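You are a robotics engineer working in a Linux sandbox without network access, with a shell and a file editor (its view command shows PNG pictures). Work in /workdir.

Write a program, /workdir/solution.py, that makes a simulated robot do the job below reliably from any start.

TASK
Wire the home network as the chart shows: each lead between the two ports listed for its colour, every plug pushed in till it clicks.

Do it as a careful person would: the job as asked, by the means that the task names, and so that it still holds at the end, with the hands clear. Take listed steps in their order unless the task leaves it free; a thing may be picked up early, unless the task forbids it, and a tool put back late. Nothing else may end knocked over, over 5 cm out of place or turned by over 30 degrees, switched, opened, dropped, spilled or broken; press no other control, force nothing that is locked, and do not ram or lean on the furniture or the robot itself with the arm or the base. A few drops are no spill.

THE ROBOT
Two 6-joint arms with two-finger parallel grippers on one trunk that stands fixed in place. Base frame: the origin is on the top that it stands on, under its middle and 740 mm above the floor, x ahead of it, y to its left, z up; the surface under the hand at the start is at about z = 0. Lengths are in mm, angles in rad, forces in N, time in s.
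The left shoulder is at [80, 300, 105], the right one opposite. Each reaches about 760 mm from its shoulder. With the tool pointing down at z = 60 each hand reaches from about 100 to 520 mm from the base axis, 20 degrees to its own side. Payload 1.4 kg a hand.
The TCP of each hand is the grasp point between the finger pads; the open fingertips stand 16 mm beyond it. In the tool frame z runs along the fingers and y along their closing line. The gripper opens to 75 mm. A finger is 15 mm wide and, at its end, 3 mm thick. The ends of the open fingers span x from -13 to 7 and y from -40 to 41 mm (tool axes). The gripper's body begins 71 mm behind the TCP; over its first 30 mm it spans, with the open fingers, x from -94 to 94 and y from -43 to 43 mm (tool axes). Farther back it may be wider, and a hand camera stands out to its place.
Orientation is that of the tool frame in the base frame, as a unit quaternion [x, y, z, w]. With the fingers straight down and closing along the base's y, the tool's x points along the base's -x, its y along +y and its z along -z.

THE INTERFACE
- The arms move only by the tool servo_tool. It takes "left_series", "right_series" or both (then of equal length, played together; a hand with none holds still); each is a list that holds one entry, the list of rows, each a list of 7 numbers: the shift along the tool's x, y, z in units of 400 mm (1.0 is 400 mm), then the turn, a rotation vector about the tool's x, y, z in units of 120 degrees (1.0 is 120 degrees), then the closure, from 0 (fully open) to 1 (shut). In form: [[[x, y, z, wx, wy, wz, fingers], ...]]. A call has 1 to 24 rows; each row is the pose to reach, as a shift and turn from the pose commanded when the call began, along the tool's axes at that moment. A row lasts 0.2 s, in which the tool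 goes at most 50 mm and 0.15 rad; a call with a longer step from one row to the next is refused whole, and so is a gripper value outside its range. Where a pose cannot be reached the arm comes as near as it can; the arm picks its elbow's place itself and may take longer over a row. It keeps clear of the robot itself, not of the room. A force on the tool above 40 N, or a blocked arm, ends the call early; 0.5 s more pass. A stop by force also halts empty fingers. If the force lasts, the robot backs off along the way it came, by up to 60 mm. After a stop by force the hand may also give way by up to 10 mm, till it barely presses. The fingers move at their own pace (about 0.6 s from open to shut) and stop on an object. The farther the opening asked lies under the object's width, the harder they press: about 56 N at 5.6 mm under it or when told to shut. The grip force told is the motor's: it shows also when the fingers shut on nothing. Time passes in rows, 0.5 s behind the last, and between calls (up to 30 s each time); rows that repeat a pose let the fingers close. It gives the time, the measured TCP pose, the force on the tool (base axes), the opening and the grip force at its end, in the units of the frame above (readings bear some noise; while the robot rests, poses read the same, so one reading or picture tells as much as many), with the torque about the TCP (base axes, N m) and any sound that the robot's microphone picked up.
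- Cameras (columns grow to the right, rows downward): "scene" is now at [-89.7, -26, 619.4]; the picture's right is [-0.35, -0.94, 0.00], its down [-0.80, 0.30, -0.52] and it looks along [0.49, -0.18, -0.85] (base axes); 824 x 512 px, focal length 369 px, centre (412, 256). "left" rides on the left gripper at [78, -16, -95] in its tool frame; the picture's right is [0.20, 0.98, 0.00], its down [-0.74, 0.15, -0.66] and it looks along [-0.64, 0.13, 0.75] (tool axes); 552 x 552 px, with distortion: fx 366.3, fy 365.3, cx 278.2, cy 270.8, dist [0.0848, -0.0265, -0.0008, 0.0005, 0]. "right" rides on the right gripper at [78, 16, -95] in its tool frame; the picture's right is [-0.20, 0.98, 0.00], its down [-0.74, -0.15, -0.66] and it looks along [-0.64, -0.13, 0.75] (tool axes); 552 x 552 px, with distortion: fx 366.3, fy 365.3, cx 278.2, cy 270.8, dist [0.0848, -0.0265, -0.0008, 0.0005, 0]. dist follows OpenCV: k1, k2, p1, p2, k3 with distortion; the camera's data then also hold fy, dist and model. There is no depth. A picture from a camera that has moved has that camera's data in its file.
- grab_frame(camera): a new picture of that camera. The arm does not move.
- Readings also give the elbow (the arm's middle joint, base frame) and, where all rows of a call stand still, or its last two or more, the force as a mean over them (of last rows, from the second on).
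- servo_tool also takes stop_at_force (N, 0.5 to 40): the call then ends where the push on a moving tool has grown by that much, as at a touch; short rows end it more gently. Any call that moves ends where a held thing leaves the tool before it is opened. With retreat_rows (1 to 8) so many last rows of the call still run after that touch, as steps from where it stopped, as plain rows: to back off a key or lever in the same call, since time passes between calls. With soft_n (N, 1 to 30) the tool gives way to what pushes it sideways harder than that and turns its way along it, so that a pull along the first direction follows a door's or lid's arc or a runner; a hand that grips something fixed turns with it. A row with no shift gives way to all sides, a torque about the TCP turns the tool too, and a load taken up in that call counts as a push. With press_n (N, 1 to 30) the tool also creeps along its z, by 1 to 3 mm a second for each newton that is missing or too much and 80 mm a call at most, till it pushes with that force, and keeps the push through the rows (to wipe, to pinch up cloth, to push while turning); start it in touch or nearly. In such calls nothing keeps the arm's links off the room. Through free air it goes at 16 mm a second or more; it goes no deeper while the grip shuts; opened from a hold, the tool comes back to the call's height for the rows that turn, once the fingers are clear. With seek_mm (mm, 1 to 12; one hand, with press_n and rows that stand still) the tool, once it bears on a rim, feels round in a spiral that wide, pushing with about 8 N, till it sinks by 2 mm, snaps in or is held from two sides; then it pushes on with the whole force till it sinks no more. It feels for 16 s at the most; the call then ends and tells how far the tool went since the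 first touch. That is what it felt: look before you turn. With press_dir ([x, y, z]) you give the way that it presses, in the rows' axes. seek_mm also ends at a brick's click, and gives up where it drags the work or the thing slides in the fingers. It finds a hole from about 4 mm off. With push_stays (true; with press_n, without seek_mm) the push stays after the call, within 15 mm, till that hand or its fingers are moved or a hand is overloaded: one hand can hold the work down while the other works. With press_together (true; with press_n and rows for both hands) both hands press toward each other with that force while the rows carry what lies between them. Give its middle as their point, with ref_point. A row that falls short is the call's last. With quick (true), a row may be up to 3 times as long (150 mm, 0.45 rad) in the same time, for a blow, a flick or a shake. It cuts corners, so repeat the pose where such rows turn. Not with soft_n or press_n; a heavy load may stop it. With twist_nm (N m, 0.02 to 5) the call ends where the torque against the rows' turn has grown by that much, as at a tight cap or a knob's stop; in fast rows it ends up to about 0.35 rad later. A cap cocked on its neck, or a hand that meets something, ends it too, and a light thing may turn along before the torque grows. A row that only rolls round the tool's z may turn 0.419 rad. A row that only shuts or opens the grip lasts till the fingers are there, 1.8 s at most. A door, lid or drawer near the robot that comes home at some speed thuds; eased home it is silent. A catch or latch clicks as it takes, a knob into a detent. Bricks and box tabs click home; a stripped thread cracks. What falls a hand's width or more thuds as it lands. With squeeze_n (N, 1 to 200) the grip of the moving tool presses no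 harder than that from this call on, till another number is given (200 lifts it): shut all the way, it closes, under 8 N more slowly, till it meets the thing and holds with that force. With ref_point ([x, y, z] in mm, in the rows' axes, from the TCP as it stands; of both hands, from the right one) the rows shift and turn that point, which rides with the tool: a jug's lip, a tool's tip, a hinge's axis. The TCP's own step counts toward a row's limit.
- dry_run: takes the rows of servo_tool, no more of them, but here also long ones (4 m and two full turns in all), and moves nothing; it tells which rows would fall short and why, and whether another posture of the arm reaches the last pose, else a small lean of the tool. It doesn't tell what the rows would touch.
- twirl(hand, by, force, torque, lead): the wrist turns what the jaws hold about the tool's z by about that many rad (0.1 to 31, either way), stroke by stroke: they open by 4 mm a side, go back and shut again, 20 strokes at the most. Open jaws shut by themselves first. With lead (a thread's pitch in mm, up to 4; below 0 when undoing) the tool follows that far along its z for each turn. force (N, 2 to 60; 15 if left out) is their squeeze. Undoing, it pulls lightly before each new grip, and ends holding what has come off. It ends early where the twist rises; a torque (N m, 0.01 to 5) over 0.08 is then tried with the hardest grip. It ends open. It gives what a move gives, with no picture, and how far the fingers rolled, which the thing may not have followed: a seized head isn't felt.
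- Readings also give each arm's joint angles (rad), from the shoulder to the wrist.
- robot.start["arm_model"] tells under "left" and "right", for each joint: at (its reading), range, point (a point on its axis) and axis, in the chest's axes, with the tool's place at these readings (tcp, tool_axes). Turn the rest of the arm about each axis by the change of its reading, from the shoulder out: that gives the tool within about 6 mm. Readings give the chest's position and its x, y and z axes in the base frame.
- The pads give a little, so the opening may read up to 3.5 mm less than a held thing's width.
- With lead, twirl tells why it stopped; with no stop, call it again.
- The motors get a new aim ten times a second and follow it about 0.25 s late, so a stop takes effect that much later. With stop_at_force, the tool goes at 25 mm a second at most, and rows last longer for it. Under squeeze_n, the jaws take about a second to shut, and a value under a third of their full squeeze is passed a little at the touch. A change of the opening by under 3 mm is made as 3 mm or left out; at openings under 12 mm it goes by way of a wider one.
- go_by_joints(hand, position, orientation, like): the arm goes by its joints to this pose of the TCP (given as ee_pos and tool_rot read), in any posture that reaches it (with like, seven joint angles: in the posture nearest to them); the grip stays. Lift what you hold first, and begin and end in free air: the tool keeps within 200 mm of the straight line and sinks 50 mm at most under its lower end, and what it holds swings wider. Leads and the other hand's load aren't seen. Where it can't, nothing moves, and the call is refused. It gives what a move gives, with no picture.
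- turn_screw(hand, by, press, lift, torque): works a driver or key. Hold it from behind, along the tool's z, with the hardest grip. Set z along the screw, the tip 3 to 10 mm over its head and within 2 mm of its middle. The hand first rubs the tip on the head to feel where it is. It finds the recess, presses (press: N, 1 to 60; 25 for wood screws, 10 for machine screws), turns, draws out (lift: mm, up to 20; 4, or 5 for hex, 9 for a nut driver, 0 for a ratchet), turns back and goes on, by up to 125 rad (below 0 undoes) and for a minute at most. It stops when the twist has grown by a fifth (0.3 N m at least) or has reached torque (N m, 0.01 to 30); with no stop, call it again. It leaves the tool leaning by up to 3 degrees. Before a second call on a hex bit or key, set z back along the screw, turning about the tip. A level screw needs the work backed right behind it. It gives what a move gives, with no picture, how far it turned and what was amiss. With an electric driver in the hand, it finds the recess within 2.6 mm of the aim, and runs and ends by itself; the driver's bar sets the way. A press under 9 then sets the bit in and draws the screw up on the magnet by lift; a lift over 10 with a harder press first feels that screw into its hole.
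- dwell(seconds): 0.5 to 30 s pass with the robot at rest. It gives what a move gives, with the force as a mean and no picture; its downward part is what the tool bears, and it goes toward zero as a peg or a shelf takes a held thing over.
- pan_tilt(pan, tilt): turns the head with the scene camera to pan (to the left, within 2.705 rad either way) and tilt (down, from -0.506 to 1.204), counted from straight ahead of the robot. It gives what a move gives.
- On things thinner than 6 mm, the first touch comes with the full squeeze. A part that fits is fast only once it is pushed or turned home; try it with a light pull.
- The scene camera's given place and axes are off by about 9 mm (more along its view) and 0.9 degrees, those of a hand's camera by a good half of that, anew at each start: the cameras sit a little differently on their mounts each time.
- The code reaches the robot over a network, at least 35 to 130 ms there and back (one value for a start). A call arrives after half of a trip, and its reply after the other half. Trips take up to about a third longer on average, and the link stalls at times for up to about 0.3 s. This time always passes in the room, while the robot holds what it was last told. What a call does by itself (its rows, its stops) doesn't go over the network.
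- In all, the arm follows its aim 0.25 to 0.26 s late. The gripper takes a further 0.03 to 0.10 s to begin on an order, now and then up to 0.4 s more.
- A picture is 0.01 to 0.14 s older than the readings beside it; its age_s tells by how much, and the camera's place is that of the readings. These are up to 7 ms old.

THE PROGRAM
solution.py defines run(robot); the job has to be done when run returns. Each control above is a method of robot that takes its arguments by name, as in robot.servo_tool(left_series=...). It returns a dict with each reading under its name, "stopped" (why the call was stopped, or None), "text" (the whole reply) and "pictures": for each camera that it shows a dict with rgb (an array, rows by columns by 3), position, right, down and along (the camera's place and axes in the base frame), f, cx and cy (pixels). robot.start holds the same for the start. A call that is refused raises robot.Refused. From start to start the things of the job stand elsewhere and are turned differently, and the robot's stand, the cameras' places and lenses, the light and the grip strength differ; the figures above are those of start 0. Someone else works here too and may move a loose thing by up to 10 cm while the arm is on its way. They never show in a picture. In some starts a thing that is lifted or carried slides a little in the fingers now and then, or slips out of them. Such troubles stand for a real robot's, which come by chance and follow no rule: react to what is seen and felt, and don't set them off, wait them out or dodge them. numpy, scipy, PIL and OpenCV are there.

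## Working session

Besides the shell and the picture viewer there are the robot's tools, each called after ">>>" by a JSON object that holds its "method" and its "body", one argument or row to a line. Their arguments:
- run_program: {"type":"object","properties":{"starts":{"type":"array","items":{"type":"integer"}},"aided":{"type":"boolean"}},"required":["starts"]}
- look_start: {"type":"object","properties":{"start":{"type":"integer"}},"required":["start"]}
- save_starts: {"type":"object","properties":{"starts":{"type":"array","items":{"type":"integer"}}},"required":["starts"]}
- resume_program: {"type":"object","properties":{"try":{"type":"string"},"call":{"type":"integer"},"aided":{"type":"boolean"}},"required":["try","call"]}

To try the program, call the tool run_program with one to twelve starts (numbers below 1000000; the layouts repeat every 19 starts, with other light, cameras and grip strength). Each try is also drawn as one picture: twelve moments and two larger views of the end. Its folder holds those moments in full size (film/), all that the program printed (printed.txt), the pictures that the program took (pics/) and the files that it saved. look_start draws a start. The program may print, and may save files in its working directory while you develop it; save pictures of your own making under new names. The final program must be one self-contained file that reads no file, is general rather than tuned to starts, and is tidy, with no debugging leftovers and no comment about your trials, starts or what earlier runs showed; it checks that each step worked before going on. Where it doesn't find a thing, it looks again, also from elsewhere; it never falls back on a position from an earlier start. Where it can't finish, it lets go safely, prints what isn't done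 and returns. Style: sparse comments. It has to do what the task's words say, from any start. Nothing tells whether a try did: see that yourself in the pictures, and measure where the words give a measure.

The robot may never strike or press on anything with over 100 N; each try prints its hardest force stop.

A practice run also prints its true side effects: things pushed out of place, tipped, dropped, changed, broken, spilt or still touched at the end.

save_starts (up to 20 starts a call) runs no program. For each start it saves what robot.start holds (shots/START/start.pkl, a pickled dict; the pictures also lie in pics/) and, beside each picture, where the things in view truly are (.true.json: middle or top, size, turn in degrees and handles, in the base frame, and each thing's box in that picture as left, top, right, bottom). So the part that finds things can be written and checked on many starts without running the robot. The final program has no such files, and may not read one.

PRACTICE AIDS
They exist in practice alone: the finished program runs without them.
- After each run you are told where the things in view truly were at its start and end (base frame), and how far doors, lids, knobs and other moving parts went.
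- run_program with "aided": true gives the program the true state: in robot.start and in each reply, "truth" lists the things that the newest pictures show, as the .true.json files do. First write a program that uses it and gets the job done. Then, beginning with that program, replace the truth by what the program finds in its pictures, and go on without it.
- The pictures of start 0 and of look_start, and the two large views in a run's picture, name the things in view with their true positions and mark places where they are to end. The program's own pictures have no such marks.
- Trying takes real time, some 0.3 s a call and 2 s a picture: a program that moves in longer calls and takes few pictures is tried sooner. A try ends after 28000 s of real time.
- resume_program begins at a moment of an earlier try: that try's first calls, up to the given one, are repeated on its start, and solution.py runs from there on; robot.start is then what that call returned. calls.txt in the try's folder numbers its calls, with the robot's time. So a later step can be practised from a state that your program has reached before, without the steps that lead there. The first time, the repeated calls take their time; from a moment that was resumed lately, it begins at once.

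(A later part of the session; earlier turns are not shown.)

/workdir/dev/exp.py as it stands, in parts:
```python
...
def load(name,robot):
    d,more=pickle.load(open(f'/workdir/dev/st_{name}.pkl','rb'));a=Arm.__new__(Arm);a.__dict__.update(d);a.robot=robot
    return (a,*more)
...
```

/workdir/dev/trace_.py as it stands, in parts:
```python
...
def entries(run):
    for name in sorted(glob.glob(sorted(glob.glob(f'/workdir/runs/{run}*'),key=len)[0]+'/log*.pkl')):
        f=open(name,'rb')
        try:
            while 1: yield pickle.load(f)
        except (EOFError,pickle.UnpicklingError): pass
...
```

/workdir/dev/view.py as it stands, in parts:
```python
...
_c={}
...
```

View /workdir/start0/pics/000_scene.png

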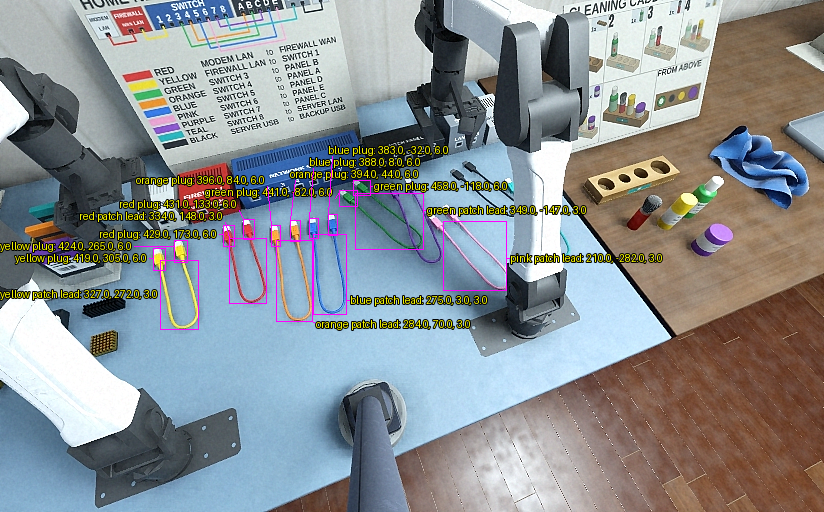

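```bash
cd /workdir && for s in 96 103 109; do echo "== $s"; python3 dev/su.py 045_start$s 0 70 | cut -c1-260; done
```

```text
== 96
ok 191 gre>lay
239 green L <-98 -73 6|-14 -2> at6 shallow w13.5@4 lay<-216 -104 6|0 0>
ok 295 pin>lay pin>lay pur>sw7 pur>paC blu>lay blu>lay gre>paB
719 green R <-24 -245 4|-12 11> !!fingers:no room for fing
736 green R <-24 -245 4|-12 11> !!fingers:no room for fing
750 green FETCH <-24 -245 4|-12 11> w4.0 lay<-184 12 6|85 0>
892 green R <-2 -252 6|-25 0> !!fingers:no room for fing
909 green R <-2 -252 6|-25 0> !!fingers:no room for fing
923 green FETCH <-2 -252 6|-25 0> w0.0@5 !!pinch:grip missed
1024 green R <-2 -241 6|-12 0> h22 !!fingers:no room for fing
1038 green FETCH <-2 -241 6|-12 0> w4.0 lay<-136 4 6|70 0>
1149 green R <-5 -257 6|-32 0> h22 !!fingers:no room for fing
1177 green R <-5 -257 6|-32 0> h22 !!fingers:no room for fing
1202 green FETCH <-5 -257 6|-32 0> w4.0 lay<-160 16 6|85 0>
1263 green FETCH <2 -259 6|-28 0> w3.8@5 lay<-200 -24 6|100 0>
1299 green R <-29 -288 3|-66 5> h22 at6 shallow l0.7 w11.8 STATION<-115 -105 110|76 -30> SPIN01 w0.0 w0.2 w7.0 w13.5 l3.0 l2.4 > sw3,*
ok 1419 pin>sw6
1467 pink L <-183 -200 3|-116 7> at6 shallow l0.7 w13.5 lay<-140 -272 6|-70 0>
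1504 pink L <-168 -217 3|-112 10> at8 l0.8 w14.0 lay<-124 -288 6|-70 0>
ok 1542 pin>lay
1584 pink R <-168 -218 4|-109 8> light h25 at12 l0.5 w13.5 l0.8 RETAKE<-144 -300 6|-70 0> l0.2 w0.0 !!retake:grip missed
1631 pink FETCH <-137 -246 2|-103 12> !!pinch:cord is not ther
1647 pink R <-135 -247 1|-99 13> light h25 w13.8@3 l0.6 RETAKE<-144 -300 6|-70 0> l0.8 w0.0 !!retake:grip missed
ok 1696 pin>lay
1745 pink L <-146 -256 4|-110 8> L w13.8 lay<-100 -292 6|-70 0>
1807 pink R <-123 -257 7|-106 2> light h25 at8 l0.5 w13.8@3 l0.7 RETAKE<-144 -268 6|-70 0> l0.1 w0.0 !!retake:grip missed
1861 pink FETCH <-180 -220 3|-112 7> w4.0@5 lay<-144 -268 6|-70 0>
1887 pink R <-158 -250 3|-103 4> light h25 w13.8 RETAKE<-124 -288 6|-70 0> l0.0 w1.0 !!retake:grip missed
1942 pink R <-143 -251 1|-110 4> light h25 w13.8@3 RETAKE<-160 -284 6|-70 0> w14.2 > paE,,.,... push !!push_home:slipped
2036 pink R <-12 -274 2|-44 -0> light h25 !!fingers:no room for fing
2055 pink R <-12 -274 2|-44 -0> light h25 !!fingers:no room for fing
2071 pink FETCH <-12 -274 2|-44 -0> w4.0 lay<-128 -284 6|-70 0>
2107 pink R <-98 -258 -1|-63 2> light h25 w14.0 > paE,,.,,.,,,.,,.,,.,,.,,., !!plug_in:missed its port lay<-140 -304 6|-70 0>
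2209 pink R <-147 -294 5|-88 1> h22 w14.0 > paE,,,.,... push*
2282 teal R <-69 -436 7|-8 -1> room2.1 w13.8 > sw8*
ok 2330 tea>lay tea>lay bla>baUSB
2522 black R <-101 -326 2|65 0> w15.5 > seUSB,,.,... push*
2584 teal R <-178 -318 7|-87 -2> h22 w13.8 > seLAN,,.,... push*
ok 2654 blu>paD
2703 blue R <-157 -42 6|78 -2> at8
== 103
275 green R <-107 -131 4|-31 -0> at6 shallow w13.5 lay<-224 -108 6|0 0>
ok 325 pur>sw7 pur>paC blu>lay blu>lay gre>paB gre>sw3 pin>sw6
701 pink R <-46 -362 7|-50 -3> at12 room2.1 w13.9 > paE,,,.,... push*
771 teal R <-114 -342 4|-77 -2> room1.2 l0.4 w13.7 l0.4 STATION<-150 -130 110|90 -30> SPIN10 w7.4 w11.3 SPIN10 w10.6 w13.5 l3.8 l2.6 > sw8*
872 teal R <-94 -290 1|-72 5> at1 room0.2 w13.9 lay<-136 -320 6|-70 0>
925 teal R <-144 -310 5|-90 4> h22 w13.9 lay<-152 -336 6|-70 0> [next CROSSED]
1489 black R <-117 -252 2|-62 1> shallow COV w0.0@13 w6.5@9 w7.2@6 w4.9@4 !!pick:grip missed
1955 black R <-161 -204 4|-97 0> light h25 at8 COV !!descend:out of reach
2372 black FETCH  !!fetch:no in sight
2973 black R <-153 -204 11|-57 -10> light at6 shallow COV !!descend:out of reach
3290 black FETCH  !!fetch:no in sight
3880 black R <-175 -182 14|142 -12> light h-25 at6 shallow COV w0.0@11 w4.0@6 w10.8 !!pick:grip missed
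4571 black R <-132 -211 4|-31 7> light at6 shallow COV w0.0@8 w10.4@6 !!pick:grip missed
5121 black R <-90 -236 6|-32 -1> light h25 room-2.0 COV w0.0@9 w0.0@8 w0.0@8 w0.0@8 !!pick:grip missed
5464 black R <-122 -258 4|-61 0> at6 shallow room3.1 w0.0@6 w6.1 !!pick:grip missed
6045 black FETCH <-126 -261 1|-70 -1> w4.0@6 lay<-108 -364 4|0 0>
6199 black R <-112 -386 7|-54 0> light w8.5 RETAKE<-104 -428 4|0 0> w8.8 STATION<-185 -305 110|76 -30> SPIN01 w0.0 w0.0 w0.0 !!spin:other hand misse lay<-80 -332 4|0 0> (thud)
6650 black R <-85 -460 3|-27 2> light h25 w15.7 RETAKE<-108 -388 4|0 0> w15.5 > baUSB*
7105 black R <-121 -206 4|82 0> light h25 at1 room1.8 COV w15.7 RETAKE<-148 -288 4|85 0> w6.1@9 w4.3@7 w5.9@6 w5.6@6 !!retake:grip missed
7191 black FETCH  !!pinch:cord is not ther
7563 black FETCH  L w0.0@11 !!pinch:grip missed
8086 black FETCH <-162 376 8|-138 -1> L w0.0@21 !!pinch:grip missed
8106 teal R <-94 -344 7|-83 0> at5 room2.1 l0.1 w16.9@5 BEAR13.9 l0.8 STATION<-115 -105 110|90 -30> SPIN10 w12.8 w11.3 SPIN10 w11.0 w13.5 l0.2 l0.2 SPIN01 w11.0 w11.3 SPIN01 w7.4 w13.5 l1.9 l2.1
== 109
ok 166 gre>lay pur>sw7
283 purple R <-130 -216 5|-45 -2> w13.8 > paC,,..*
ok 348 blu>lay blu>lay
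453 green R <-184 -90 6|4 -1> room3.1 w13.8 > paB*
505 green L <-173 -40 7|83 -1> light h-25 l0.3 w13.7 l0.7 RETAKE<-92 -16 6|55 0> w13.9 > sw3*
ok 579 pin>sw6
630 pink R <-23 -287 4|-41 -1> at12 shallow w13.5@5 > paE,,.,... push*
ok 693 tea>sw8
830 black R <-19 -104 4|96 0> !!hover:is not there
1110 black R <-144 -259 19|-121 1> light h25 at-1 room1.2 w17.8 BEAR17.8 w18.4@8 w0.0@16 w0.6@13 !!pick:grip missed
1644 black R <-148 -256 19|-117 2> light h25 at-1 room0.8 w18.0 BEAR18.0 w0.0@13 w0.0@11 w0.0@10 !!pick:grip missed
2108 black FETCH <-43 -100 4|-135 -1> !!pinch:cord is not ther
2275 black FETCH <-24 -90 6|87 3> !!fetch:cord is out of r
2639 black R <-134 -244 0|-121 0> light h25 room-2.0 COV w6.3@5 w12.2@4 !!pick:grip missed
2945 black R <10 -191 4|-49 22> !!fingers:no room for fing
2965 black R <10 -191 4|-49 22> !!fingers:no room for fing
2982 black FETCH <10 -191 4|-49 22> !!fetch:cord is out of r
3114 black FETCH  !!fetch:no in sight
3484 black FETCH <-142 -224 17|-128 -12> w3.9 lay<-108 -384 4|-66 0>
3857 black FETCH <-92 -331 2|-85 4> w4.0 lay<-124 -400 4|0 0>
4294 black R <-27 -179 12|16 -1> h-22 !!fingers:no room for fing
4312 black R <-27 -179 12|16 -1> h-22 !!fingers:no room for fing
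4327 black FETCH <-27 -179 12|16 -1> w6.1@3 lay<-124 -368 4|0 0>
4417 black R <-117 -368 4|70 -4> h-22 at-1 room3.7 w8.5 RETAKE<-144 -412 4|0 0> w6.5 !!retake:grip missed
4510 black R <-126 -412 2|-4 14> light at6 shallow w17.6@4 BEAR16.8 w17.4@6 BEAR16.8 w17.6@6 BEAR8.4 lay<-140 -416 4|0 0>
4649 black R <-132 -366 3|-38 -0> light w16.1 RETAKE<-148 -368 4|0 0> w15.6 > seUSB*
4753 black R <-133 -402 4|146 0> light h180 !!hover:is not there
4898 black R <-173 -377 7|177 -0> light h180 w8.5@10 lay<-188 -488 4|-100 0>
4945 teal R <-141 -286 4|-77 0> w13.8 > seLAN,,.,... push*
5013 blue R <-192 -6 6|-9 -1> w13.8 > paD,,.*
5068 blue R <-184 3 6|82 3> at6 shallow w13.5@6 > sw5,,,.,... push*
5144 orange FETCH <-70 102 10|130 8> !!fetch:cord is out of r
5161 orange FETCH <-62 101 4|139 0> w0.0@8 !!pinch:grip missed
5315 orange FETCH <-68 103 6|138 0> !!fetch:cord is out of r
5400 orange L <-168 134 6|110 9> light h-25 l0.6 w13.8 l0.4 RETAKE<-180 128 6|0 0> l0.7 w13.8 > sw4,,.,... push*
5491 orange R <-131 47 6|136 -2> h-22 at12 shallow COV w11.8 l0.3 STATION<-115 45 110|104 -30> SPIN01 w0.0 w0.0 w7.0 w13.7 l2.5 l2.6 > paA,*
ok 5611 yel>lay
5650 yellow L <-138 282 5|42 0>
```

```bash
cd /workdir && for s in 97 104 105 106 108 110 111 112 113; do echo "== $s $(grep -h plugged runs/045_start$s/printed.txt | cut -c1-200)"; python3 dev/su.py 045_start$s 0 70 | cut -c1-230; done
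```

```text
== 97 plugged 18 failures {'red': 2, 'orange': 1, 'black': 1} cpu 135 clock 1787
150 green R <-91 -108 5|2 -2> at6 shallow w13.4@5 lay<-208 -124 6|0 0>
ok 192 gre>lay blu>lay pur>sw7 pur>paC gre>paB gre>sw3 pin>sw6 pin>paE tea>sw8 tea>lay bla>baUSB
807 black R <-77 -364 4|-138 -1> light h180 L L L w0.0@16 w0.0@10 w8.4@9 !!pick:grip missed
ok 848 bla>seUSB
899 teal R <-137 -320 6|-75 -2> w13.9 > seLAN,,.,... push.*
ok 972 blu>paD
1021 blue R <-202 -112 4|112 2> at6 shallow w13.4@8 > sw5*
ok 1120 ora>paA
1172 orange L <-50 98 5|58 -2> at12 room0.1 L L L w0.0@12 w0.0@11 w0.0@11 w0.0@9 !!pick:grip missed
1221 orange R <-30 80 5|48 -1> !!fingers:no room for fing
1232 orange R <-30 80 5|48 -1> !!fingers:no room for fing
1240 orange FETCH <-30 80 5|48 -1> w4.4@4 lay<-108 80 6|70 0>
1273 orange R <-100 71 3|65 1> room0.7 w13.6 lay<-184 48 6|85 0>
1318 orange R <-184 48 4|87 1> h22 shallow room3.9 w13.4@6 > sw4*
ok 1370 yel>lay yel>lay
1460 red L <-162 73 10|87 -4> light h-25 at-1 room0.7 L l0.1 w13.6 l0.2 RETAKE<-100 260 6|0 0> (thud) l1.0 w14.3 l0.4 STATION<-185 95 110|-63 -30> SPIN10 w7.3 w11.0 SPIN10 w10.8 w13.2 l3.2 l3.2 > moLAN*
1581 red L <-124 -4 7|-100 -1> room-0.8 COV L w0.0 !!pick:grip missed
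1615 red L <-169 74 4|-148 -1> light h25 l0.4 w13.6 l0.7 STATION<-115 120 110|-76 -30> SPIN00 w0.0 w0.0 w0.0 !!spin:other hand misse lay<-76 140 6|-55 0>
1694 red L <-121 84 8|-101 -2> light l0.9 w16.1 BEAR13.9 l0.3 lay<-156 72 6|-85 0>
1735 red L <-160 73 7|-88 -0> h-22 w13.6 l0.3 > fiWAN.*
1785 yellow L <-111 154 5|-0 -2> room-0.8 w13.6 > fiLAN*
1834 yellow L <-19 91 6|-26 -3> w13.6 > sw1* short:sw8=1.65 short:sw7=1.75 short:sw3=2.32
== 104 plugged 18 failures {'black': 1} cpu 164 clock 1519
ok 271 gre>lay pur>sw7 pur>paC ora>lay blu>lay gre>paB gre>sw3 pin>sw6
965 pink R <-92 -234 5|-37 1> room-0.8 L w13.7@4 > paE.*
ok 1018 tea>sw8
1071 teal R <-88 -250 4|-35 -2> room2.6 w13.9 > seLAN,,.,... push*
1199 black R <-129 -323 6|4 4> room1.1 w0.0@9 w0.0@9 w0.0@10 w0.0@10 !!pick:grip missed
1319 black R <-110 -320 4|15 0> h22 at-1 room-0.3 w15.6 > baUSB*
ok 1438 bla>seUSB blu>paD blu>sw5
1799 orange R <-150 84 17|1 -8> w13.9@7 > paA,,.,... push*
2028 orange R <2 -174 6|-4 1> !!fingers:no room for fing
2045 orange R <2 -174 6|-4 1> !!fingers:no room for fing
2059 orange FETCH <2 -174 6|-4 1> w3.8 lay<-184 48 6|85 0>
2499 orange R <6 -169 4|-10 -0> !!fingers:no room for fing
2516 orange R <6 -169 4|-10 -0> !!fingers:no room for fing
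2530 orange FETCH <6 -169 4|-10 -0> L w4.0@16 lay<-232 44 6|100 0>
ok 2561 ora>lay ora>sw4 yel>lay
2690 yellow L <-111 250 10|33 0> at6 shallow w13.7@7 lay<-112 148 6|0 0>
ok 2741 red>moLAN red>fiWAN yel>fiLAN
2976 yellow L <-77 73 6|-51 -2> w13.9 > sw1* short:paC=1.53 short:paA=1.96 short:sw7=1.55
== 105 plugged 18 failures {'green': 3, 'pink': 1} cpu 143 clock 1574
ok 258 gre>lay
421 purple R <-96 -143 4|30 -3> w13.7 > sw7,,..*
ok 481 pur>paC
543 green R <-189 -70 5|-6 -1> at-1 room-0.2 w7.2@-3 !!pick:grip missed
584 green R <-188 -76 4|-8 -2> h22 at-1 room2.2 w14.8 BEAR14.8 w0.0@9 w6.1@4 w5.8 !!pick:grip missed
635 green R <-177 -83 4|-6 -1> h22 w14.8 BEAR14.8 w0.0@11 w0.0@8 w0.4@5 !!pick:grip missed
687 green R <-176 -50 6|-5 5> h22 room-1.4 COV L L L w13.7@4 > sw3.*
755 green R <-201 -126 2|-74 -2> light h25 l0.6 w13.7 l0.5 STATION<-185 -5 110|90 -30> SPIN00 w10.8 w13.3 l2.5 l2.7 > paB*
ok 850 pin>sw6
898 pink R <-25 -275 5|-47 -3> !!fingers:no room for fing
915 pink R <-25 -275 5|-47 -3> !!fingers:no room for fing
929 pink FETCH <-25 -275 5|-47 -3> w4.0@3 lay<-144 -268 6|-70 0>
955 pink R <-36 -236 2|-43 -1> !!fingers:no room for fing
974 pink R <-36 -236 2|-43 -1> !!fingers:no room for fing
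988 pink FETCH <-36 -236 2|-43 -1> w4.3 lay<-128 -284 6|-70 0>
1089 pink R <-56 -228 8|-41 1> at-1 room0.7 L L L w0.0@13 w0.0@6 w0.4@5 w0.0@5 !!pick:grip missed
1163 pink R <-48 -241 6|-44 0> h22 room-1.7 w13.7@4 > paE.*
ok 1226 tea>sw8
1281 teal R <-107 -362 -0|-70 2> at8 w14.0 > seLAN,,.,... push*
1398 black R <-119 -301 5|21 3> room1.2 w15.5@3 > baUSB*
1480 black R <-115 -299 -2|72 0> w15.8 > seUSB,,.*
1542 blue R <-95 -41 4|16 -1> at6 shallow w13.7@4 > paD.*
1592 blue R <-131 -8 1|76 -4> at1 w16.9 BEAR16.9 w13.7@10 > sw5.*
ok 1670 ora>paA
1718 orange R <-98 40 3|63 -3> at5 room-0.8 l0.8 w13.7@4 > sw4,*
ok 1786 yel>lay
1823 yellow L <-142 218 6|34 -1> at6 shallow l0.7 w14.0@4 lay<-104 132 6|0 0>
ok 1869 red>moLAN red>fiWAN yel>fiLAN
2015 yellow L <-61 57 5|-47 -1> w13.7 > sw1.* short:paE=2.36 short:paC=1.82 short:paB=1.63 short:paA=2.09 short:sw7=2.57 short:sw6=1.73 short:sw3=1.68
== 106 plugged 17 failures {'green': 2, 'orange': 2, 'pink': 3, 'black': 1} cpu 192 clock 2134
172 green R <-97 -92 5|15 -2> at6 shallow w13.3@6 lay<-228 -140 6|0 0>
ok 235 pur>sw7 pur>paC blu>lay blu>lay gre>paB
633 green L <-175 -23 5|66 -2> h-22 at6 shallow COV w16.1@4 BEAR16.1 w15.0@7 BEAR15.0 w3.1@8 w3.5@6 !!pick:grip missed
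696 green L <-145 -17 6|62 -1> h-22 w16.4 BEAR16.4 w14.0@8 STOP !!plug_end:slipped
ok 756 gre>lay gre>sw3 pin>sw6
902 pink R <-85 -244 4|-43 -0> at1 room0.2 w13.6@4 > paE*
ok 959 tea>sw8
1006 teal R <-48 -370 5|-56 -2> w13.6 > seLAN,,.,... push*
1645 black R <-162 -199 5|92 2> at6 shallow w15.4@8 > baUSB,,.,,.,,.,,.,,.,,.,,.,,., !!plug_in:missed its port lay<-112 -384 4|0 0>
ok 1832 bla>baUSB bla>seUSB
2067 blue R <-156 69 9|83 -2> l0.1 w14.0 l0.4 STATION<-185 20 110|104 -30> SPIN10 w7.3 w11.5 SPIN10 w10.8 w13.6 l3.3 l2.4 > paD*
2166 blue R <-158 -122 -2|106 2> at6 shallow COV l0.4 w11.5@8 STATION<-115 -130 110|90 -30> SPIN01 w7.0 w13.6 l0.5 l0.6 SPIN10 w7.0 w11.5 SPIN10 w10.8 w13.3 l2.7 l2.5 > sw5,,,.,... push*
ok 2416 ora>paA
2505 orange L <-80 36 9|55 -0> COV l0.5 w13.6 STATION<-150 -155 110|-90 -30> SPIN10 w0.0 w0.3 w0.0 !!spin:other hand misse STOP !!turn_over:other hand misse STOP lay<-97 -56 6|-68 0>
2617 orange FETCH  !!pinch:cord is not ther
ok 2632 ora>lay ora>sw4
2725 yellow L <-137 225 7|19 -1> at6 shallow l0.3 w13.6@5 lay<-108 108 6|0 0>
ok 2763 yel>lay red>moLAN red>fiWAN yel>fiLAN
2963 yellow L <-70 50 4|-55 -3> at8 w13.6 > sw1* short:sw6=8.43 MEND sw6 push.... push.... !!mend:no click STOP short:sw3=2.41
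3134 pink FETCH  L w0.0@10 !!pinch:grip missed
3218 pink FETCH  !!pinch:cord is not ther
== 108 plugged 18 failures {'pink': 7} cpu 159 clock 2136
182 green R <-77 -68 6|0 -2> at6 shallow w13.7@5 lay<-240 0 6|0 0>
ok 220 gre>lay pin>lay pur>sw7 pur>paC blu>lay
509 green R <-140 -47 6|38 -4> l0.1 w11.3 l0.7 STATION<-185 -30 110|76 -30> SPIN01 w7.0 w13.7 l3.3 l3.7 > paB.*
615 green R <-235 7 10|113 0> w17.2 BEAR17.2 w11.7@8 l0.7 STATION<-185 -30 110|76 -30> SPIN01 w7.0 w13.7 l3.3 l3.0 > sw3.*
724 pink R <-197 -195 4|35 -1> h-22 w14.8 BEAR14.8 w0.0@10 w3.9@5 w3.9 !!pick:grip missed
769 pink R <-174 -199 4|25 -2> h-22 w15.2 BEAR15.2 w0.0@10 w14.4@5 STOP !!pick:grip missed
809 pink R <-157 -202 5|19 -1> h-22 w14.8 BEAR14.8 w0.0@10 w3.9@5 w6.2 !!pick:grip missed
854 pink R <-124 -262 4|8 -2> light l0.3 w14.0 l0.7 STATION<-185 -180 110|63 -30> SPIN00 w0.8 w0.0 w0.0 !!spin:other hand misse lay<-152 -244 6|0 0>
926 pink FETCH <-134 -227 4|24 -1> w3.5 lay<-144 -284 6|0 0>
956 pink R <-131 -266 5|13 1> light h25 l0.6 w13.7 l0.4 RETAKE<-180 -260 6|0 0> w3.9@4 w3.5@4 w3.9 !!retake:grip missed
1016 pink R <-129 -258 5|3 -2> light h-25 room-2.0 L L L w0.0@10 w0.0@10 w0.0@10 w0.0@10 !!pick:grip missed
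1077 pink R <-116 -258 6|3 -1> room-0.8 w13.7 lay<-120 -288 6|0 0>
1122 pink R <-111 -241 5|8 -1> light h-25 l0.7 w14.0 RETAKE<-172 -232 6|0 0> w3.9 !!retake:grip missed
1184 pink FETCH <-145 -228 6|4 -2> w3.9 lay<-116 -252 6|0 0>
1217 pink R <-118 -255 7|-2 -2> room0.7 w13.7 > sw6.*
1272 pink R <-106 -273 3|-54 -2> light h25 l0.5 w13.7 l0.5 STATION<-185 -80 110|76 -30> SPIN00 w10.5 w13.3 l3.4 l3.0 > paE.*
ok 1365 tea>sw8
1418 teal R <-139 -399 3|-85 -2> at12 room3.9 w16.4 BEAR16.4 w14.0@11 lay<-136 -308 6|-70 0>
ok 1465 tea>lay bla>baUSB
1673 black R <-88 -334 0|60 -1> w15.6 > seUSB,,,.*
1729 teal R <-160 -304 4|-80 -2> w13.7 > seLAN,,.,... push*
1804 blue R <-181 23 9|2 -1> at-1 room3.5 w13.7 > paD*
ok 1854 blu>sw5 ora>paA
1965 orange L <-90 38 5|61 -1> room-0.8 L w13.7@5 > sw4*
ok 2027 yel>lay
2066 yellow L <-132 220 7|26 -1> at6 shallow COV w13.7@4 lay<-116 140 6|0 0>
2121 red L <-22 175 1|0 2> l0.5 w11.7 STATION<-115 70 110|-76 -30> SPIN01 w7.0 w13.7 l3.7 l3.8 > moLAN*
ok 2217 red>fiWAN yel>fiLAN
2319 yellow L <-57 56 5|-48 -2> w13.7 > sw1* short:paC=1.66 short:paB=1.85 short:paA=1.53 short:sw7=2.88 short:sw6=1.70 short:moLAN=1.73
== 110 plugged 17 failures {'green': 1, 'orange': 1, 'pink': 2, 'teal': 1, 'black': 1} cpu 162 clock 2148
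ok 184 gre>lay pur>sw7 pur>paC blu>lay
412 blue L <-63 5 5|-32 -1> at12 room2.6 w13.9 lay<-184 44 6|0 0>
475 green R <-75 -33 8|47 -6> l0.4 w13.9 l0.3 STATION<-150 -30 110|76 -30> SPIN10 w6.8 w10.8 SPIN10 w10.8 w13.3 l3.5 l3.0 > paB*
579 green L <-114 -60 3|24 -2> l0.2 w11.8 STATION<-115 -130 110|-103 -30> SPIN01 w11.2 w13.6 l2.2 l0.4 > sw3 !!plug_in:has shifted betw lay<-92 20 6|55 0>
686 green R <-67 -17 5|-5 -0> l0.2 w13.9 l0.6 STATION<-150 70 110|90 -30> SPIN10 w7.1 w11.2 SPIN10 w11.2 w13.6 l3.6 l2.8 > sw3,*
ok 788 pin>sw6
834 pink R <-66 -246 6|-51 -2> room-1.2 w13.6 > paE,,,,,,.,,,, !!plug_in:missed its port lay<-184 -268 6|-85 0>
927 pink R <-140 -272 5|-77 -3> h22 w13.9 > paE,,,,,,,,, !!plug_in:missed its port lay<-204 -256 6|-85 0>
ok 1010 pin>paE tea>sw8
1112 teal R <-184 -395 8|-97 0> w17.1 BEAR17.1 w13.6@10 > seLAN,,.,,.,,,.,,.,,.,,.,,., !!plug_in:missed its port lay<-176 -300 6|-85 0>
ok 1231 tea>seLAN
1281 black R <-135 -354 2|-13 1> w15.5 > baUSB,,.,,.,,.,,,.,,.,,.,,., !!plug_in:missed its port lay<-128 -368 4|0 0>
1380 black R <-130 -366 3|-2 1> h22 at-1 room2.9 w15.5 > baUSB,,.,,.,,.,,.,,...*
ok 1500 bla>seUSB
1559 blue R <-184 -28 6|-43 -1> room-0.8 l0.6 w13.9 > paD*
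1679 blue R <-130 -26 6|131 0> at12 room3.5 COV w13.6 > sw5,,.,,.,... push*
ok 1763 ora>paA ora>sw4 yel>lay
1907 yellow L <-158 207 9|41 -1> at6 shallow w13.6@4 lay<-112 116 6|0 0>
ok 1956 red>moLAN red>fiWAN yel>fiLAN
2099 yellow L <-78 45 5|-57 -2> w13.9 > sw1* short:paC=2.56 short:paA=1.74 short:sw7=1.54 short:sw6=1.67 short:sw1=1.84
2248 orange FETCH  w3.1 lay<-120 80 6|70 0> STOP
2377 orange FETCH  w0.0 !!pinch:grip missed
== 111 plugged 18 failures {} cpu 103 clock 1231
ok 179 gre>lay pur>sw7 pur>paC blu>lay gre>paB
464 green L <-184 -50 4|85 -1> light h-25 l0.3 w13.8 l0.6 RETAKE<-92 0 6|55 0> w13.8 > sw3.*
ok 537 pin>sw6 pin>paE tea>sw8
693 black R <-48 -389 3|-19 1> w15.4 > baUSB,,.*
ok 786 bla>seUSB tea>seLAN
892 blue R <-185 10 7|-1 -1> at1 w13.8 > paD,,...*
ok 947 blu>sw5 ora>paA
1061 orange L <-95 40 5|64 -2> at1 room-0.3 L w13.8 > sw4.*
ok 1132 yel>lay
1168 yellow L <-145 235 6|36 0> at6 shallow w13.4@3 lay<-112 136 6|0 0>
1213 red L <-20 207 5|2 -2> w13.8 > moLAN,,..*
ok 1272 red>fiWAN yel>fiLAN
1367 yellow L <-62 54 5|-50 -1> w13.8 > sw1* short:seLAN=1.53 short:paE=1.61 short:paC=1.52 short:sw1=1.64
== 112 plugged 18 failures {'red': 2, 'orange': 1, 'black': 6} cpu 168 clock 2136
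ok 172 gre>lay pin>lay pur>sw7 pur>paC blu>lay
481 green R <-174 -90 5|1 -1> room1.2 w13.7 > paB*
ok 531 gre>sw3
596 pink R <-76 -282 6|23 -2> at12 room0.7 w13.7 > sw6,,.,... push*
685 pink R <-144 -231 10|-80 9> at6 shallow w13.5 > paE,,.,... push*
ok 757 tea>sw8 tea>seLAN
859 black R <-121 -344 4|21 2> room1.1 w0.0@9 w0.0@8 w0.0@9 w15.7@6 > baUSB,,,,,.,, !!plug_in:missed its port lay<-128 -376 4|0 0>
991 black R <-63 -391 3|-9 0> h22 at-1 room1.2 w15.6 > baUSB,,.,,.,,,.,,.,,.,,.,,., !!plug_in:missed its port STOP lay<-60 -467 4|-1 0>
1105 black R <-51 -465 1|-10 3> h-22 w15.9 STATION<-115 -255 110|76 -30> SPIN10 w3.6 w8.2 SPIN10 w11.1 w15.2 > baUSB*
1278 black R <-62 -375 4|72 -0> light !!fingers:no room for fing
1287 black R <-62 -375 4|72 -0> light !!fingers:no room for fing
1293 black FETCH <-62 -375 4|72 -0> w0.0@6 !!pinch:grip missed
1355 black R <-57 -376 2|70 0> light h25 at1 w15.7 RETAKE<-188 -292 4|100 0> w0.3 !!retake:grip missed
1413 black R <-140 -356 1|102 0> light w15.9 lay<-188 -292 4|100 0>
1482 black R <-151 -357 4|105 0> light w15.9 RETAKE<-156 -292 4|85 0> w0.0 !!retake:grip missed
1534 black FETCH <-136 -346 1|98 0> w3.6 lay<-156 -292 4|85 0>
1565 black R <-133 -351 1|96 -0> light h-25 w15.9 RETAKE<-204 -276 4|100 0> w0.0 !!retake:grip missed
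ok 1639 bla>seUSB
1714 blue R <-182 10 7|-6 -1> at-1 room1.6 w13.7 > paD.*
ok 1767 blu>sw5 ora>paA
1874 orange L <-19 95 5|49 -1> !!fingers:no room for fing
1882 orange R <-19 95 5|49 -1> !!fingers:no room for fing
1890 orange FETCH <-19 95 5|49 -1> w0.0@6 !!pinch:grip missed
1918 orange R <-19 92 5|47 -1> !!fingers:no room for fing
1929 orange R <-19 92 5|47 -1> !!fingers:no room for fing
1935 orange FETCH <-19 92 5|47 -1> w3.4@5 lay<-132 40 6|55 0>
ok 1965 ora>lay ora>sw4 yel>lay yel>lay red>moLAN
2206 red L <-163 89 6|-91 1> at12 w13.8 > fiWAN,,.,,.,,.,,.,,.,,.,,.,,., !!plug_in:missed its port lay<-72 136 6|-55 0> MEND fiWAN push !!push_home:slipped
ok 2319 red>fiWAN yel>fiLAN
2417 yellow L <-82 77 5|-45 -1> w13.8 > sw1* short:seLAN=2.32 short:paB=1.51 short:sw7=1.56
== 113 plugged 18 failures {'red': 1, 'orange': 1, 'blue': 1} cpu 148 clock 1836
ok 174 gre>lay
234 pink R <-85 -244 7|2 -0> at6 shallow w13.9@5 lay<-216 -312 6|0 0>
ok 285 pur>sw7 pur>paC blu>lay gre>paB
509 green L <-178 -39 7|84 -1> light h-25 l0.5 w13.8 l0.8 RETAKE<-92 -16 6|55 0> w13.9 > sw3*
ok 587 pin>sw6 pin>lay pin>paE tea>sw8
784 teal R <-122 -423 5|-79 -2> at12 l0.7 w13.6 lay<-136 -320 6|-70 0>
ok 822 tea>lay bla>baUSB bla>seUSB tea>seLAN
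1072 blue R <-152 2 7|-6 -0> at6 shallow L w13.4@6 > paD*
1133 blue R <-177 -66 8|93 2> at6 shallow w16.2@8 BEAR16.2 w16.2@6 BEAR16.0 w16.2@5 BEAR16.2 w16.7@4 BEAR16.5 STATION<-185 -105 110|76 -30> SPIN01 w11.1 w11.6 l1.2 l0.7 SPIN10 w13.1 w12.9 SPIN10 w7.0 w2.6 w12.9 l3.0 l0.3 !!plug_en
1264 blue R <-115 -90 10|76 3> h22 at6 shallow w13.8@12 > sw5,,.,... push*
1497 orange R <-163 -25 7|98 2> room-0.8 COV L L L l0.4 w9.2@14 w9.5@13 w11.4@13 STOP !!pick:grip missed
1605 orange R <-152 -20 6|98 0> h22 room-1.2 COV L L w18.2@4 BEAR15.1 w15.1@11 BEAR13.8 l0.6 > paA,*
1731 orange L <-84 -8 8|46 2> h-22 room-2.0 l0.9 w14.3@5 > sw4.*
ok 1794 yel>lay
1834 yellow L <-80 202 4|35 5> l0.9 w13.9 lay<-60 176 6|0 0>
1903 red L <-125 180 6|-28 -2> room-0.8 COV L L L w0.0@12 w0.2@11 w0.2@12 w0.2@12 !!pick:grip missed
1961 red L <-101 188 5|-22 -2> h22 room2.7 w13.8 > moLAN.*
2040 red L <-139 112 1|-84 -2> h22 at12 room0.5 COV w13.8 > fiWAN,,.,... push*
2114 yellow L <-77 181 6|6 -1> at12 w13.8 > fiLAN,,.,... push*
2173 yellow L <-30 140 1|-35 8> !!fingers:no room for fing
2183 yellow L <-30 140 1|-35 8> !!fingers:no room for fing
2188 yellow FETCH <-30 140 1|-35 8> w3.9 lay<-188 0 6|-100 0>
2214 yellow L <-36 134 3|-33 2> w13.8 > sw1* short:seLAN=1.79 short:paD=2.25
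```

```bash
cd /workdir/dev && cat lay19.py fin.py sc.py; ls ../shots | head -30; ls ../v | head -50
```

```text
from view import *
from sol import *
O={0:(504,1),1:(407,42),2:(445,107),3:(503,39),4:(410,146),5:(434,45),6:(441,135),7:(434,47),8:(490,113),9:(453,33),10:(457,47),11:(492,99),12:(505,85),13:(457,53),14:(484,58),15:(493,11),16:(493,58),17:(449,39),18:(494,98)}
ims=[];s=0.5
x,y=np.meshgrid(np.arange(30,-360,-1/s),np.arange(380,-540,-1/s),indexing='ij')
for k in range(19):
    v=View(pickle.load(open(f'/workdir/shots/{k}/start.pkl','rb'))['pictures']['scene']);v.T=shift(-O[k][0],-O[k][1])@v.told
    uv=v.project(np.dstack([x,y,0*x+4])).astype(np.float32)
    ims.append(np.clip(cv2.remap(v.rgb,uv,None,cv2.INTER_CUBIC),0,255)[...,::-1].astype(np.uint8))
tile(ims,3,labels=list(map(str,range(19))))
# python3 fin.py NNN [cols]: last scene picture of each start
from view import *
from sol import View
runs=sorted((d.split('/')[-1] for d in glob.glob(f'/workdir/runs/{sys.argv[1]}_*')),key=lambda r:int(r.split('start')[1])%19);cols=int(sys.argv[2]) if len(sys.argv)>2 else 3
s=1500/cols/940;x,y=np.meshgrid(np.arange(50,-330,-1/s),np.arange(400,-540,-1/s),indexing='ij');ims=[]
import view
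for run in runs:
    L=log(run);head=next(e[2]['T'] for e in L if e[0]=='note' and e[1]=='scene');k=[k for k in range(len(L)) if L[k][0]=='grab_frame' and L[k][1]['camera']=='scene'][-1]
    v=View(pic(run,k));v.T=head;uv=v.project(np.dstack([x,y,0*x+4])).astype(np.float32);view._c.clear()
    ims.append(np.clip(cv2.remap(v.rgb,uv,None,cv2.INTER_CUBIC),0,255)[...,::-1].astype(np.uint8))
tile(ims,cols,labels=[r[9:] for r in runs])
# python3 sc.py cols RUN[:from[:to[:step]]]... : the table from the scene camera at each overview (env Y="left right")
from view import *
import view
from sol import View
cols=int(sys.argv[1]);ims=[];lab=[]
Y=list(map(float,os.environ.get('Y','400 -540').split()));s=1380/cols/(Y[0]-Y[1])
x,y=np.meshgrid(np.arange(40,-350,-1/s),np.arange(Y[0],Y[1],-1/s),indexing='ij')
for a in sys.argv[2:]:
    run,*r=a.split(':');run=run if '_' in run else os.environ.get('R','037')+'_start'+run;L=log(run);r=list(map(int,r))+[0,99999,1][len(r):]
    head=next(e[2]['T'] for e in L if e[0]=='note' and e[1]=='scene')
    for k in [k for k in range(r[0],min(r[1],len(L))) if L[k][0]=='grab_frame' and L[k][1]['camera']=='scene'][::r[2]]:
        v=View(pic(run,k));v.T=head;uv=v.project(np.dstack([x,y,0*x+4])).astype(np.float32)
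        ims.append(np.clip(cv2.remap(v.rgb,uv,None,cv2.INTER_CUBIC),0,255)[...,::-1].astype(np.uint8));lab.append(f'{run[9:]}:{k}')
    view._c.clear()
tile(ims,cols,labels=lab)
0
1
10
11
12
13
14
15
16
17
18
2
3
4
5
6
7
8
9
h.png
m.png
m2.png
n.png
rj.png
sheet0.png
sheet1.png
sheet2.png
sheet3.png
sheet4.png
usb.png
```

```bash
cd /workdir/dev && cat view.py trace_.py hp.py pf.py; for d in ../runs/045_*; do echo $d $(ls $d | grep log | tr '\n' ' '); done; ls -la ../runs/045_start97
```

```text
import cv2,numpy as np,sys,glob,pickle
import os
_c={}
def log(run):
    if run not in _c:
        from trace_ import entries
        _c[run]=list(entries(run))
    return _c[run]
def pic(run,k,cam=None):
    P=log(run)[k][2]['pictures']
    p=P[cam] if cam else list(P.values())[0]
    if p['rgb'].ndim<3: p={**p,'rgb':cv2.imdecode(p['rgb'],1)}
    return p
def img(run,k,cam=None):
    im=pic(run,k,cam)['rgb'][:,:,::-1]
    return np.ascontiguousarray(im[::-1,::-1] if im.shape[0]==552 else im)
def crop(im,x,y,w,h,s):
    return cv2.resize(im[y:y+h,x:x+w],None,fx=s,fy=s,interpolation=cv2.INTER_CUBIC)
def tile(ims,cols,out='/workdir/v/m.png',labels=None):
    H=max(i.shape[0] for i in ims);W=max(i.shape[1] for i in ims)
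    ims=[cv2.copyMakeBorder(i,0,H-i.shape[0],0,W-i.shape[1],0) for i in ims]
    if labels:
        for i,l in zip(ims,labels): cv2.putText(i,str(l),(5,20),0,0.6,(0,255,255),2)
    while len(ims)%cols: ims.append(np.zeros_like(ims[0]))
    cv2.imwrite(out,np.vstack([np.hstack(ims[i:i+cols]) for i in range(0,len(ims),cols)]))
if __name__=='__main__':
    run=sys.argv[1];cols=int(sys.argv[2]);sc=float(sys.argv[3]);ks=[]
    for a in sys.argv[4:]:
        if '-' in a: lo,hi=map(int,a.split('-')); ks+=[k for k in range(lo,min(hi+1,len(log(run)))) if log(run)[k][2].get('pictures')]
        else: ks.append(int(a))
    ims=[img(run,k) for k in ks]
    ims=[cv2.resize(i,None,fx=sc*552/i.shape[1],fy=sc*552/i.shape[1],interpolation=cv2.INTER_AREA) for i in ims]
    tile(ims,cols,labels=ks)
import pickle,time,sys,glob,numpy as np
np.set_printoptions(precision=2,suppress=True,linewidth=220)
class Handover(BaseException): pass
def entries(run):
    for name in sorted(glob.glob(sorted(glob.glob(f'/workdir/runs/{run}*'),key=len)[0]+'/log*.pkl')):
        f=open(name,'rb')
        try:
            while 1: yield pickle.load(f)
        except (EOFError,pickle.UnpicklingError): pass
def unpack(r):
    import cv2
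    if r.get('pictures'): r={**r,'pictures':{c:{**p,'rgb':cv2.imdecode(p['rgb'],1) if p['rgb'].ndim<3 else p['rgb']} for c,p in r['pictures'].items()}}
    return r
class Proxy:
    """replay=(run,n): the first n calls are answered from that run's log; stop=True raises Handover after them."""
    def __init__(s,robot,replay=None,stop=False,out='log00.pkl',limit=2000):
        s.limit=limit;s.part=0
        s._r=robot; s.Refused=robot.Refused if robot else ZeroDivisionError; s.calls=0; s.n=0; s.upto=0; s.stop=stop; s.off=0
        if replay:
            s.src=entries(replay[0]); s.start=next(s.src)[2]; s.upto=replay[1]
        else: s.start=robot.start
        s.f=open(out,'wb'); s.put(('start',None,s.start))
    def put(s,e):
        pickle.dump(e,s.f); s.f.flush(); s.n+=1
        if s.f.tell()>36e6: s.part+=1;s.f=open('log%02d.pkl'%s.part,'wb')
    def __getattr__(s,name):
        def call(**kw):
            if s.calls<s.upto:
                e=next(s.src)
                while e[0] in('plug','note'): e=next(s.src)
                if e[0]!=name: raise SystemExit(f'REPLAY DIVERGED at call {s.calls+1}: {e[0]} vs {name}')
                if e[1]!=kw and not s.off: s.off=1; print('REPLAY ARGS DIFFER at call',s.calls+1)
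                s.calls+=1; s.put(e)
                if 'refused' in e[2]: raise s.Refused(e[2]['refused'])
                s.last=unpack(e[2]); return s.last
            if s.stop:
                s.stop=False; print('HANDOVER'); raise Handover()
            s.calls+=1
            try: r=getattr(s._r,name)(**kw)
            except s.Refused as x: s.put((name,kw,{'refused':str(x)})); raise
            s.last=r
            rr=dict(r)
            if r.get('clock',0)>s.limit: s.limit=1e9;raise Handover()
            if rr.get('pictures'):
                import cv2
                rr['pictures']={c:{**p,'rgb':cv2.imencode('.png',p['rgb'],[cv2.IMWRITE_PNG_COMPRESSION,1])[1]} for c,p in r['pictures'].items()}
            s.put((name,kw,rr))
            return r
        return call
# python3 hp.py cols half run:from:to ... : crops round the TCP of all hand pictures in a range
from view import *
ims=[];lab=[];h=int(sys.argv[2])
for a in sys.argv[3:]:
    s,lo,hi=a.split(':');run=f"{os.environ['R']}_start{s}"
    for k in range(int(lo),min(int(hi)+1,len(log(run)))):
        e=log(run)[k]
        if e[0]=='grab_frame' and e[1]['camera']!='scene':
            im=img(run,k)[300-h:300+h,275-h:275+h];im=np.uint8(255*(im/255.)**float(os.environ.get('G',0.7)))
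            ims.append(cv2.resize(im,(230,230),interpolation=cv2.INTER_CUBIC));lab.append(f"{s}:{k}{e[1]['camera'][0]}")
tile(ims,int(sys.argv[1]),labels=lab)
# python3 pf.py cols size RUN:k:k ... : the last hand picture at or before k, cropped, with the last fit on it (env H half size, G gamma)
from view import *
import view
from sol import *
cols,size=int(sys.argv[1]),int(sys.argv[2]);ims=[];lab=[];H=int(os.environ.get('H',130));G=float(os.environ.get('G',1))
for a in sys.argv[3:]:
    run,*ks=a.split(':');run=run if '_' in run else os.environ.get('R',sorted(glob.glob('/workdir/runs/*'))[-1].split('/')[-1][:3])+'_start'+run;L=log(run)
    for k in map(int,ks):
        while L[k][0]!='grab_frame' or L[k][1]['camera']=='scene': k-=1
        v=View(pic(run,k));F=[e[2] for e in L[k:k+300] if e[0]=='plug' and e[1]==k];F=[f for f in F if f.get('final')] or F
        cx=276+(-6 if L[k][1]['camera']=='left' else 6);cy=min(340,552-H);s=size/2/H;cx=min(max(cx,H),552-H)
        im=crop(np.uint8(255*(v.rgb[...,::-1]/255)**G),cx-H,cy-H,2*H,2*H,s)
        if F and not os.environ.get('N'):
            f=F[-1];v.T=f['T'];sh=shape_of(f['colour'])
            for box in(sh.nose_box,sh.body_box):
                p=(v.project(carry(f['P'],corners(box)))-(cx-H,cy-H)+0.5)*s
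                for i,j in((1,3),(3,7),(7,5),(5,1),(0,1),(2,3),(0,2)): cv2.line(im,tuple(np.int32(p[i]*16)),tuple(np.int32(p[j]*16)),(0,255,255),1,cv2.LINE_AA,4)
        ims.append(im);lab.append(f'{run[9:]}:{k}')
    view._c.clear()
tile(ims,cols,labels=lab)
../runs/045_start103 log00.pkl log01.pkl log04.pkl
../runs/045_start104 log00.pkl log01.pkl log02.pkl log03.pkl
../runs/045_start105 log00.pkl log01.pkl log02.pkl log03.pkl
../runs/045_start106 log01.pkl log02.pkl log03.pkl log04.pkl
../runs/045_start108 log00.pkl log01.pkl log02.pkl log03.pkl
../runs/045_start109 log00.pkl log02.pkl log03.pkl log04.pkl log05.pkl
../runs/045_start110 log00.pkl log01.pkl log02.pkl log03.pkl log05.pkl
../runs/045_start111 log00.pkl log01.pkl log02.pkl
../runs/045_start112 log00.pkl log01.pkl log02.pkl log03.pkl log04.pkl
../runs/045_start113 log00.pkl log01.pkl log02.pkl log03.pkl
../runs/045_start96 log00.pkl log02.pkl log04.pkl
../runs/045_start97 log00.pkl log01.pkl log03.pkl
total 92828
drwxr-xr-x   2 agent agent     4096 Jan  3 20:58 .
drwxr-xr-x 140 agent agent     4096 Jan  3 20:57 ..
-rw-r--r--   1 agent agent    23529 Jan  1  1970 calls.txt
-rw-r--r--   1 agent agent  1655267 Jan  1  1970 film.png
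-rw-r--r--   1 agent agent 36048042 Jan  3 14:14 log00.pkl
-rw-r--r--   1 agent agent 36378003 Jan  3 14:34 log01.pkl
-rw-r--r--   1 agent agent 20888823 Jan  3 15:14 log03.pkl
-rw-r--r--   1 agent agent       75 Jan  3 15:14 printed.txt
-rw-r--r--   1 agent agent       99 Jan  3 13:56 solution.py
-rw-r--r--   1 agent agent    33384 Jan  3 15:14 trace.txt
```

```bash
cd /workdir && awk '$1>=1730 && $1<=1786' runs/045_start97/trace.txt | cut -c1-200
```

```text
1735 1627   locate -> (<-160.3 73.2 7.2 | -88 -0 -0>) 
1735 1627   pick L red <-160.3 73.2 7.2 | -88 -0 -0> (0.52,-0.38) False
1739 1627     look L True -> . NOT PLACED
1741 1627    fingers -> (3,False,0.00,31.80,5.50) 
1742 1648    table -1.3 -> -0.5
1744 1648    look L False -> . NOT PLACED
1745 1648    latch_up -> 2.17 
1748 1652    shut L 4 -> None w 13.6 z 0.2
1750 1655    shut L 20 -> None w 13.4 z 0.2
1752 1655    look L False -> . NOT PLACED
1753 1655    refit L -> (<-170.1 76.7 3.7 | -108 5 -1>,0.85) held <31.4 0.0 3.6 | -1 5 -0>
1753 1655    latch_up -> 0.31 
1755 1662   plug_in L firewall WAN
1760 1662    refit L -> (<-15.2 215.7 40.5 | 1 2 0>,0.45) held <32.1 -0.2 3.2 | -0 6 -0>
1763 1662     offset L firewall WAN -> [-2.26 -1.48 11.80] 
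1764 1669    gauge L firewall WAN -> None held <34.8 0.1 2.2 | -0 6 -0>
1767 1669    offset L firewall WAN -> [3.90 -0.42 -0.59] 
1768 1676    rock L firewall WAN 12 4 2 0 -> True -234.0
1770 1676    offset L firewall WAN -> [6.46 -0.27 -0.51] 
1771 1680    rock L firewall WAN 18 11.00 3 4 -> True -355.0
1772 1685    rock L firewall WAN 24 11.00 3 7 -> True -431.0 snap
1775 1689  clear 9
1778 1689   overview  -> None k=1777
1778 1689  plug_end yellow 0
1778 1689   locate yellow
1785 1689   locate -> (<-111.3 153.8 5.0 | -0 -2 -0>,<-111.8 142.2 6.4 | 12 -2 1>) 
1785 1689   pick L yellow <-111.3 153.8 5.0 | -0 -2 -0> (0.52,0.00) False
```

```bash
cd /workdir/dev && python3 - <<'E'
import re
s=open('view.py').read()
s=s.replace("""        from trace_ import entries
        _c[run]=list(entries(run))
""","""        L=[]
        for name in sorted(glob.glob(sorted(glob.glob(f'/workdir/runs/{run}*'),key=len)[0]+'/log*.pkl')):
            f=open(name,'rb');part=[]
            try:
                while 1: part.append(pickle.load(f))
            except (EOFError,pickle.UnpicklingError): pass
            at=next((e[1]-i+1 for i,e in enumerate(part) if i and e[0]=='note' and isinstance(e[1],int) and part[i-1][0]=='grab_frame'),len(L))
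            L+=[('gap',{},{})]*(at-len(L))+part
        _c[run]=L
""")
open('view.py','w').write(s)
E
R=045 N=1 H=110 python3 pf.py 4 350 97:1739:1744:1752:1759:1766:1769:1784:1832
```

```text
(no output)
```

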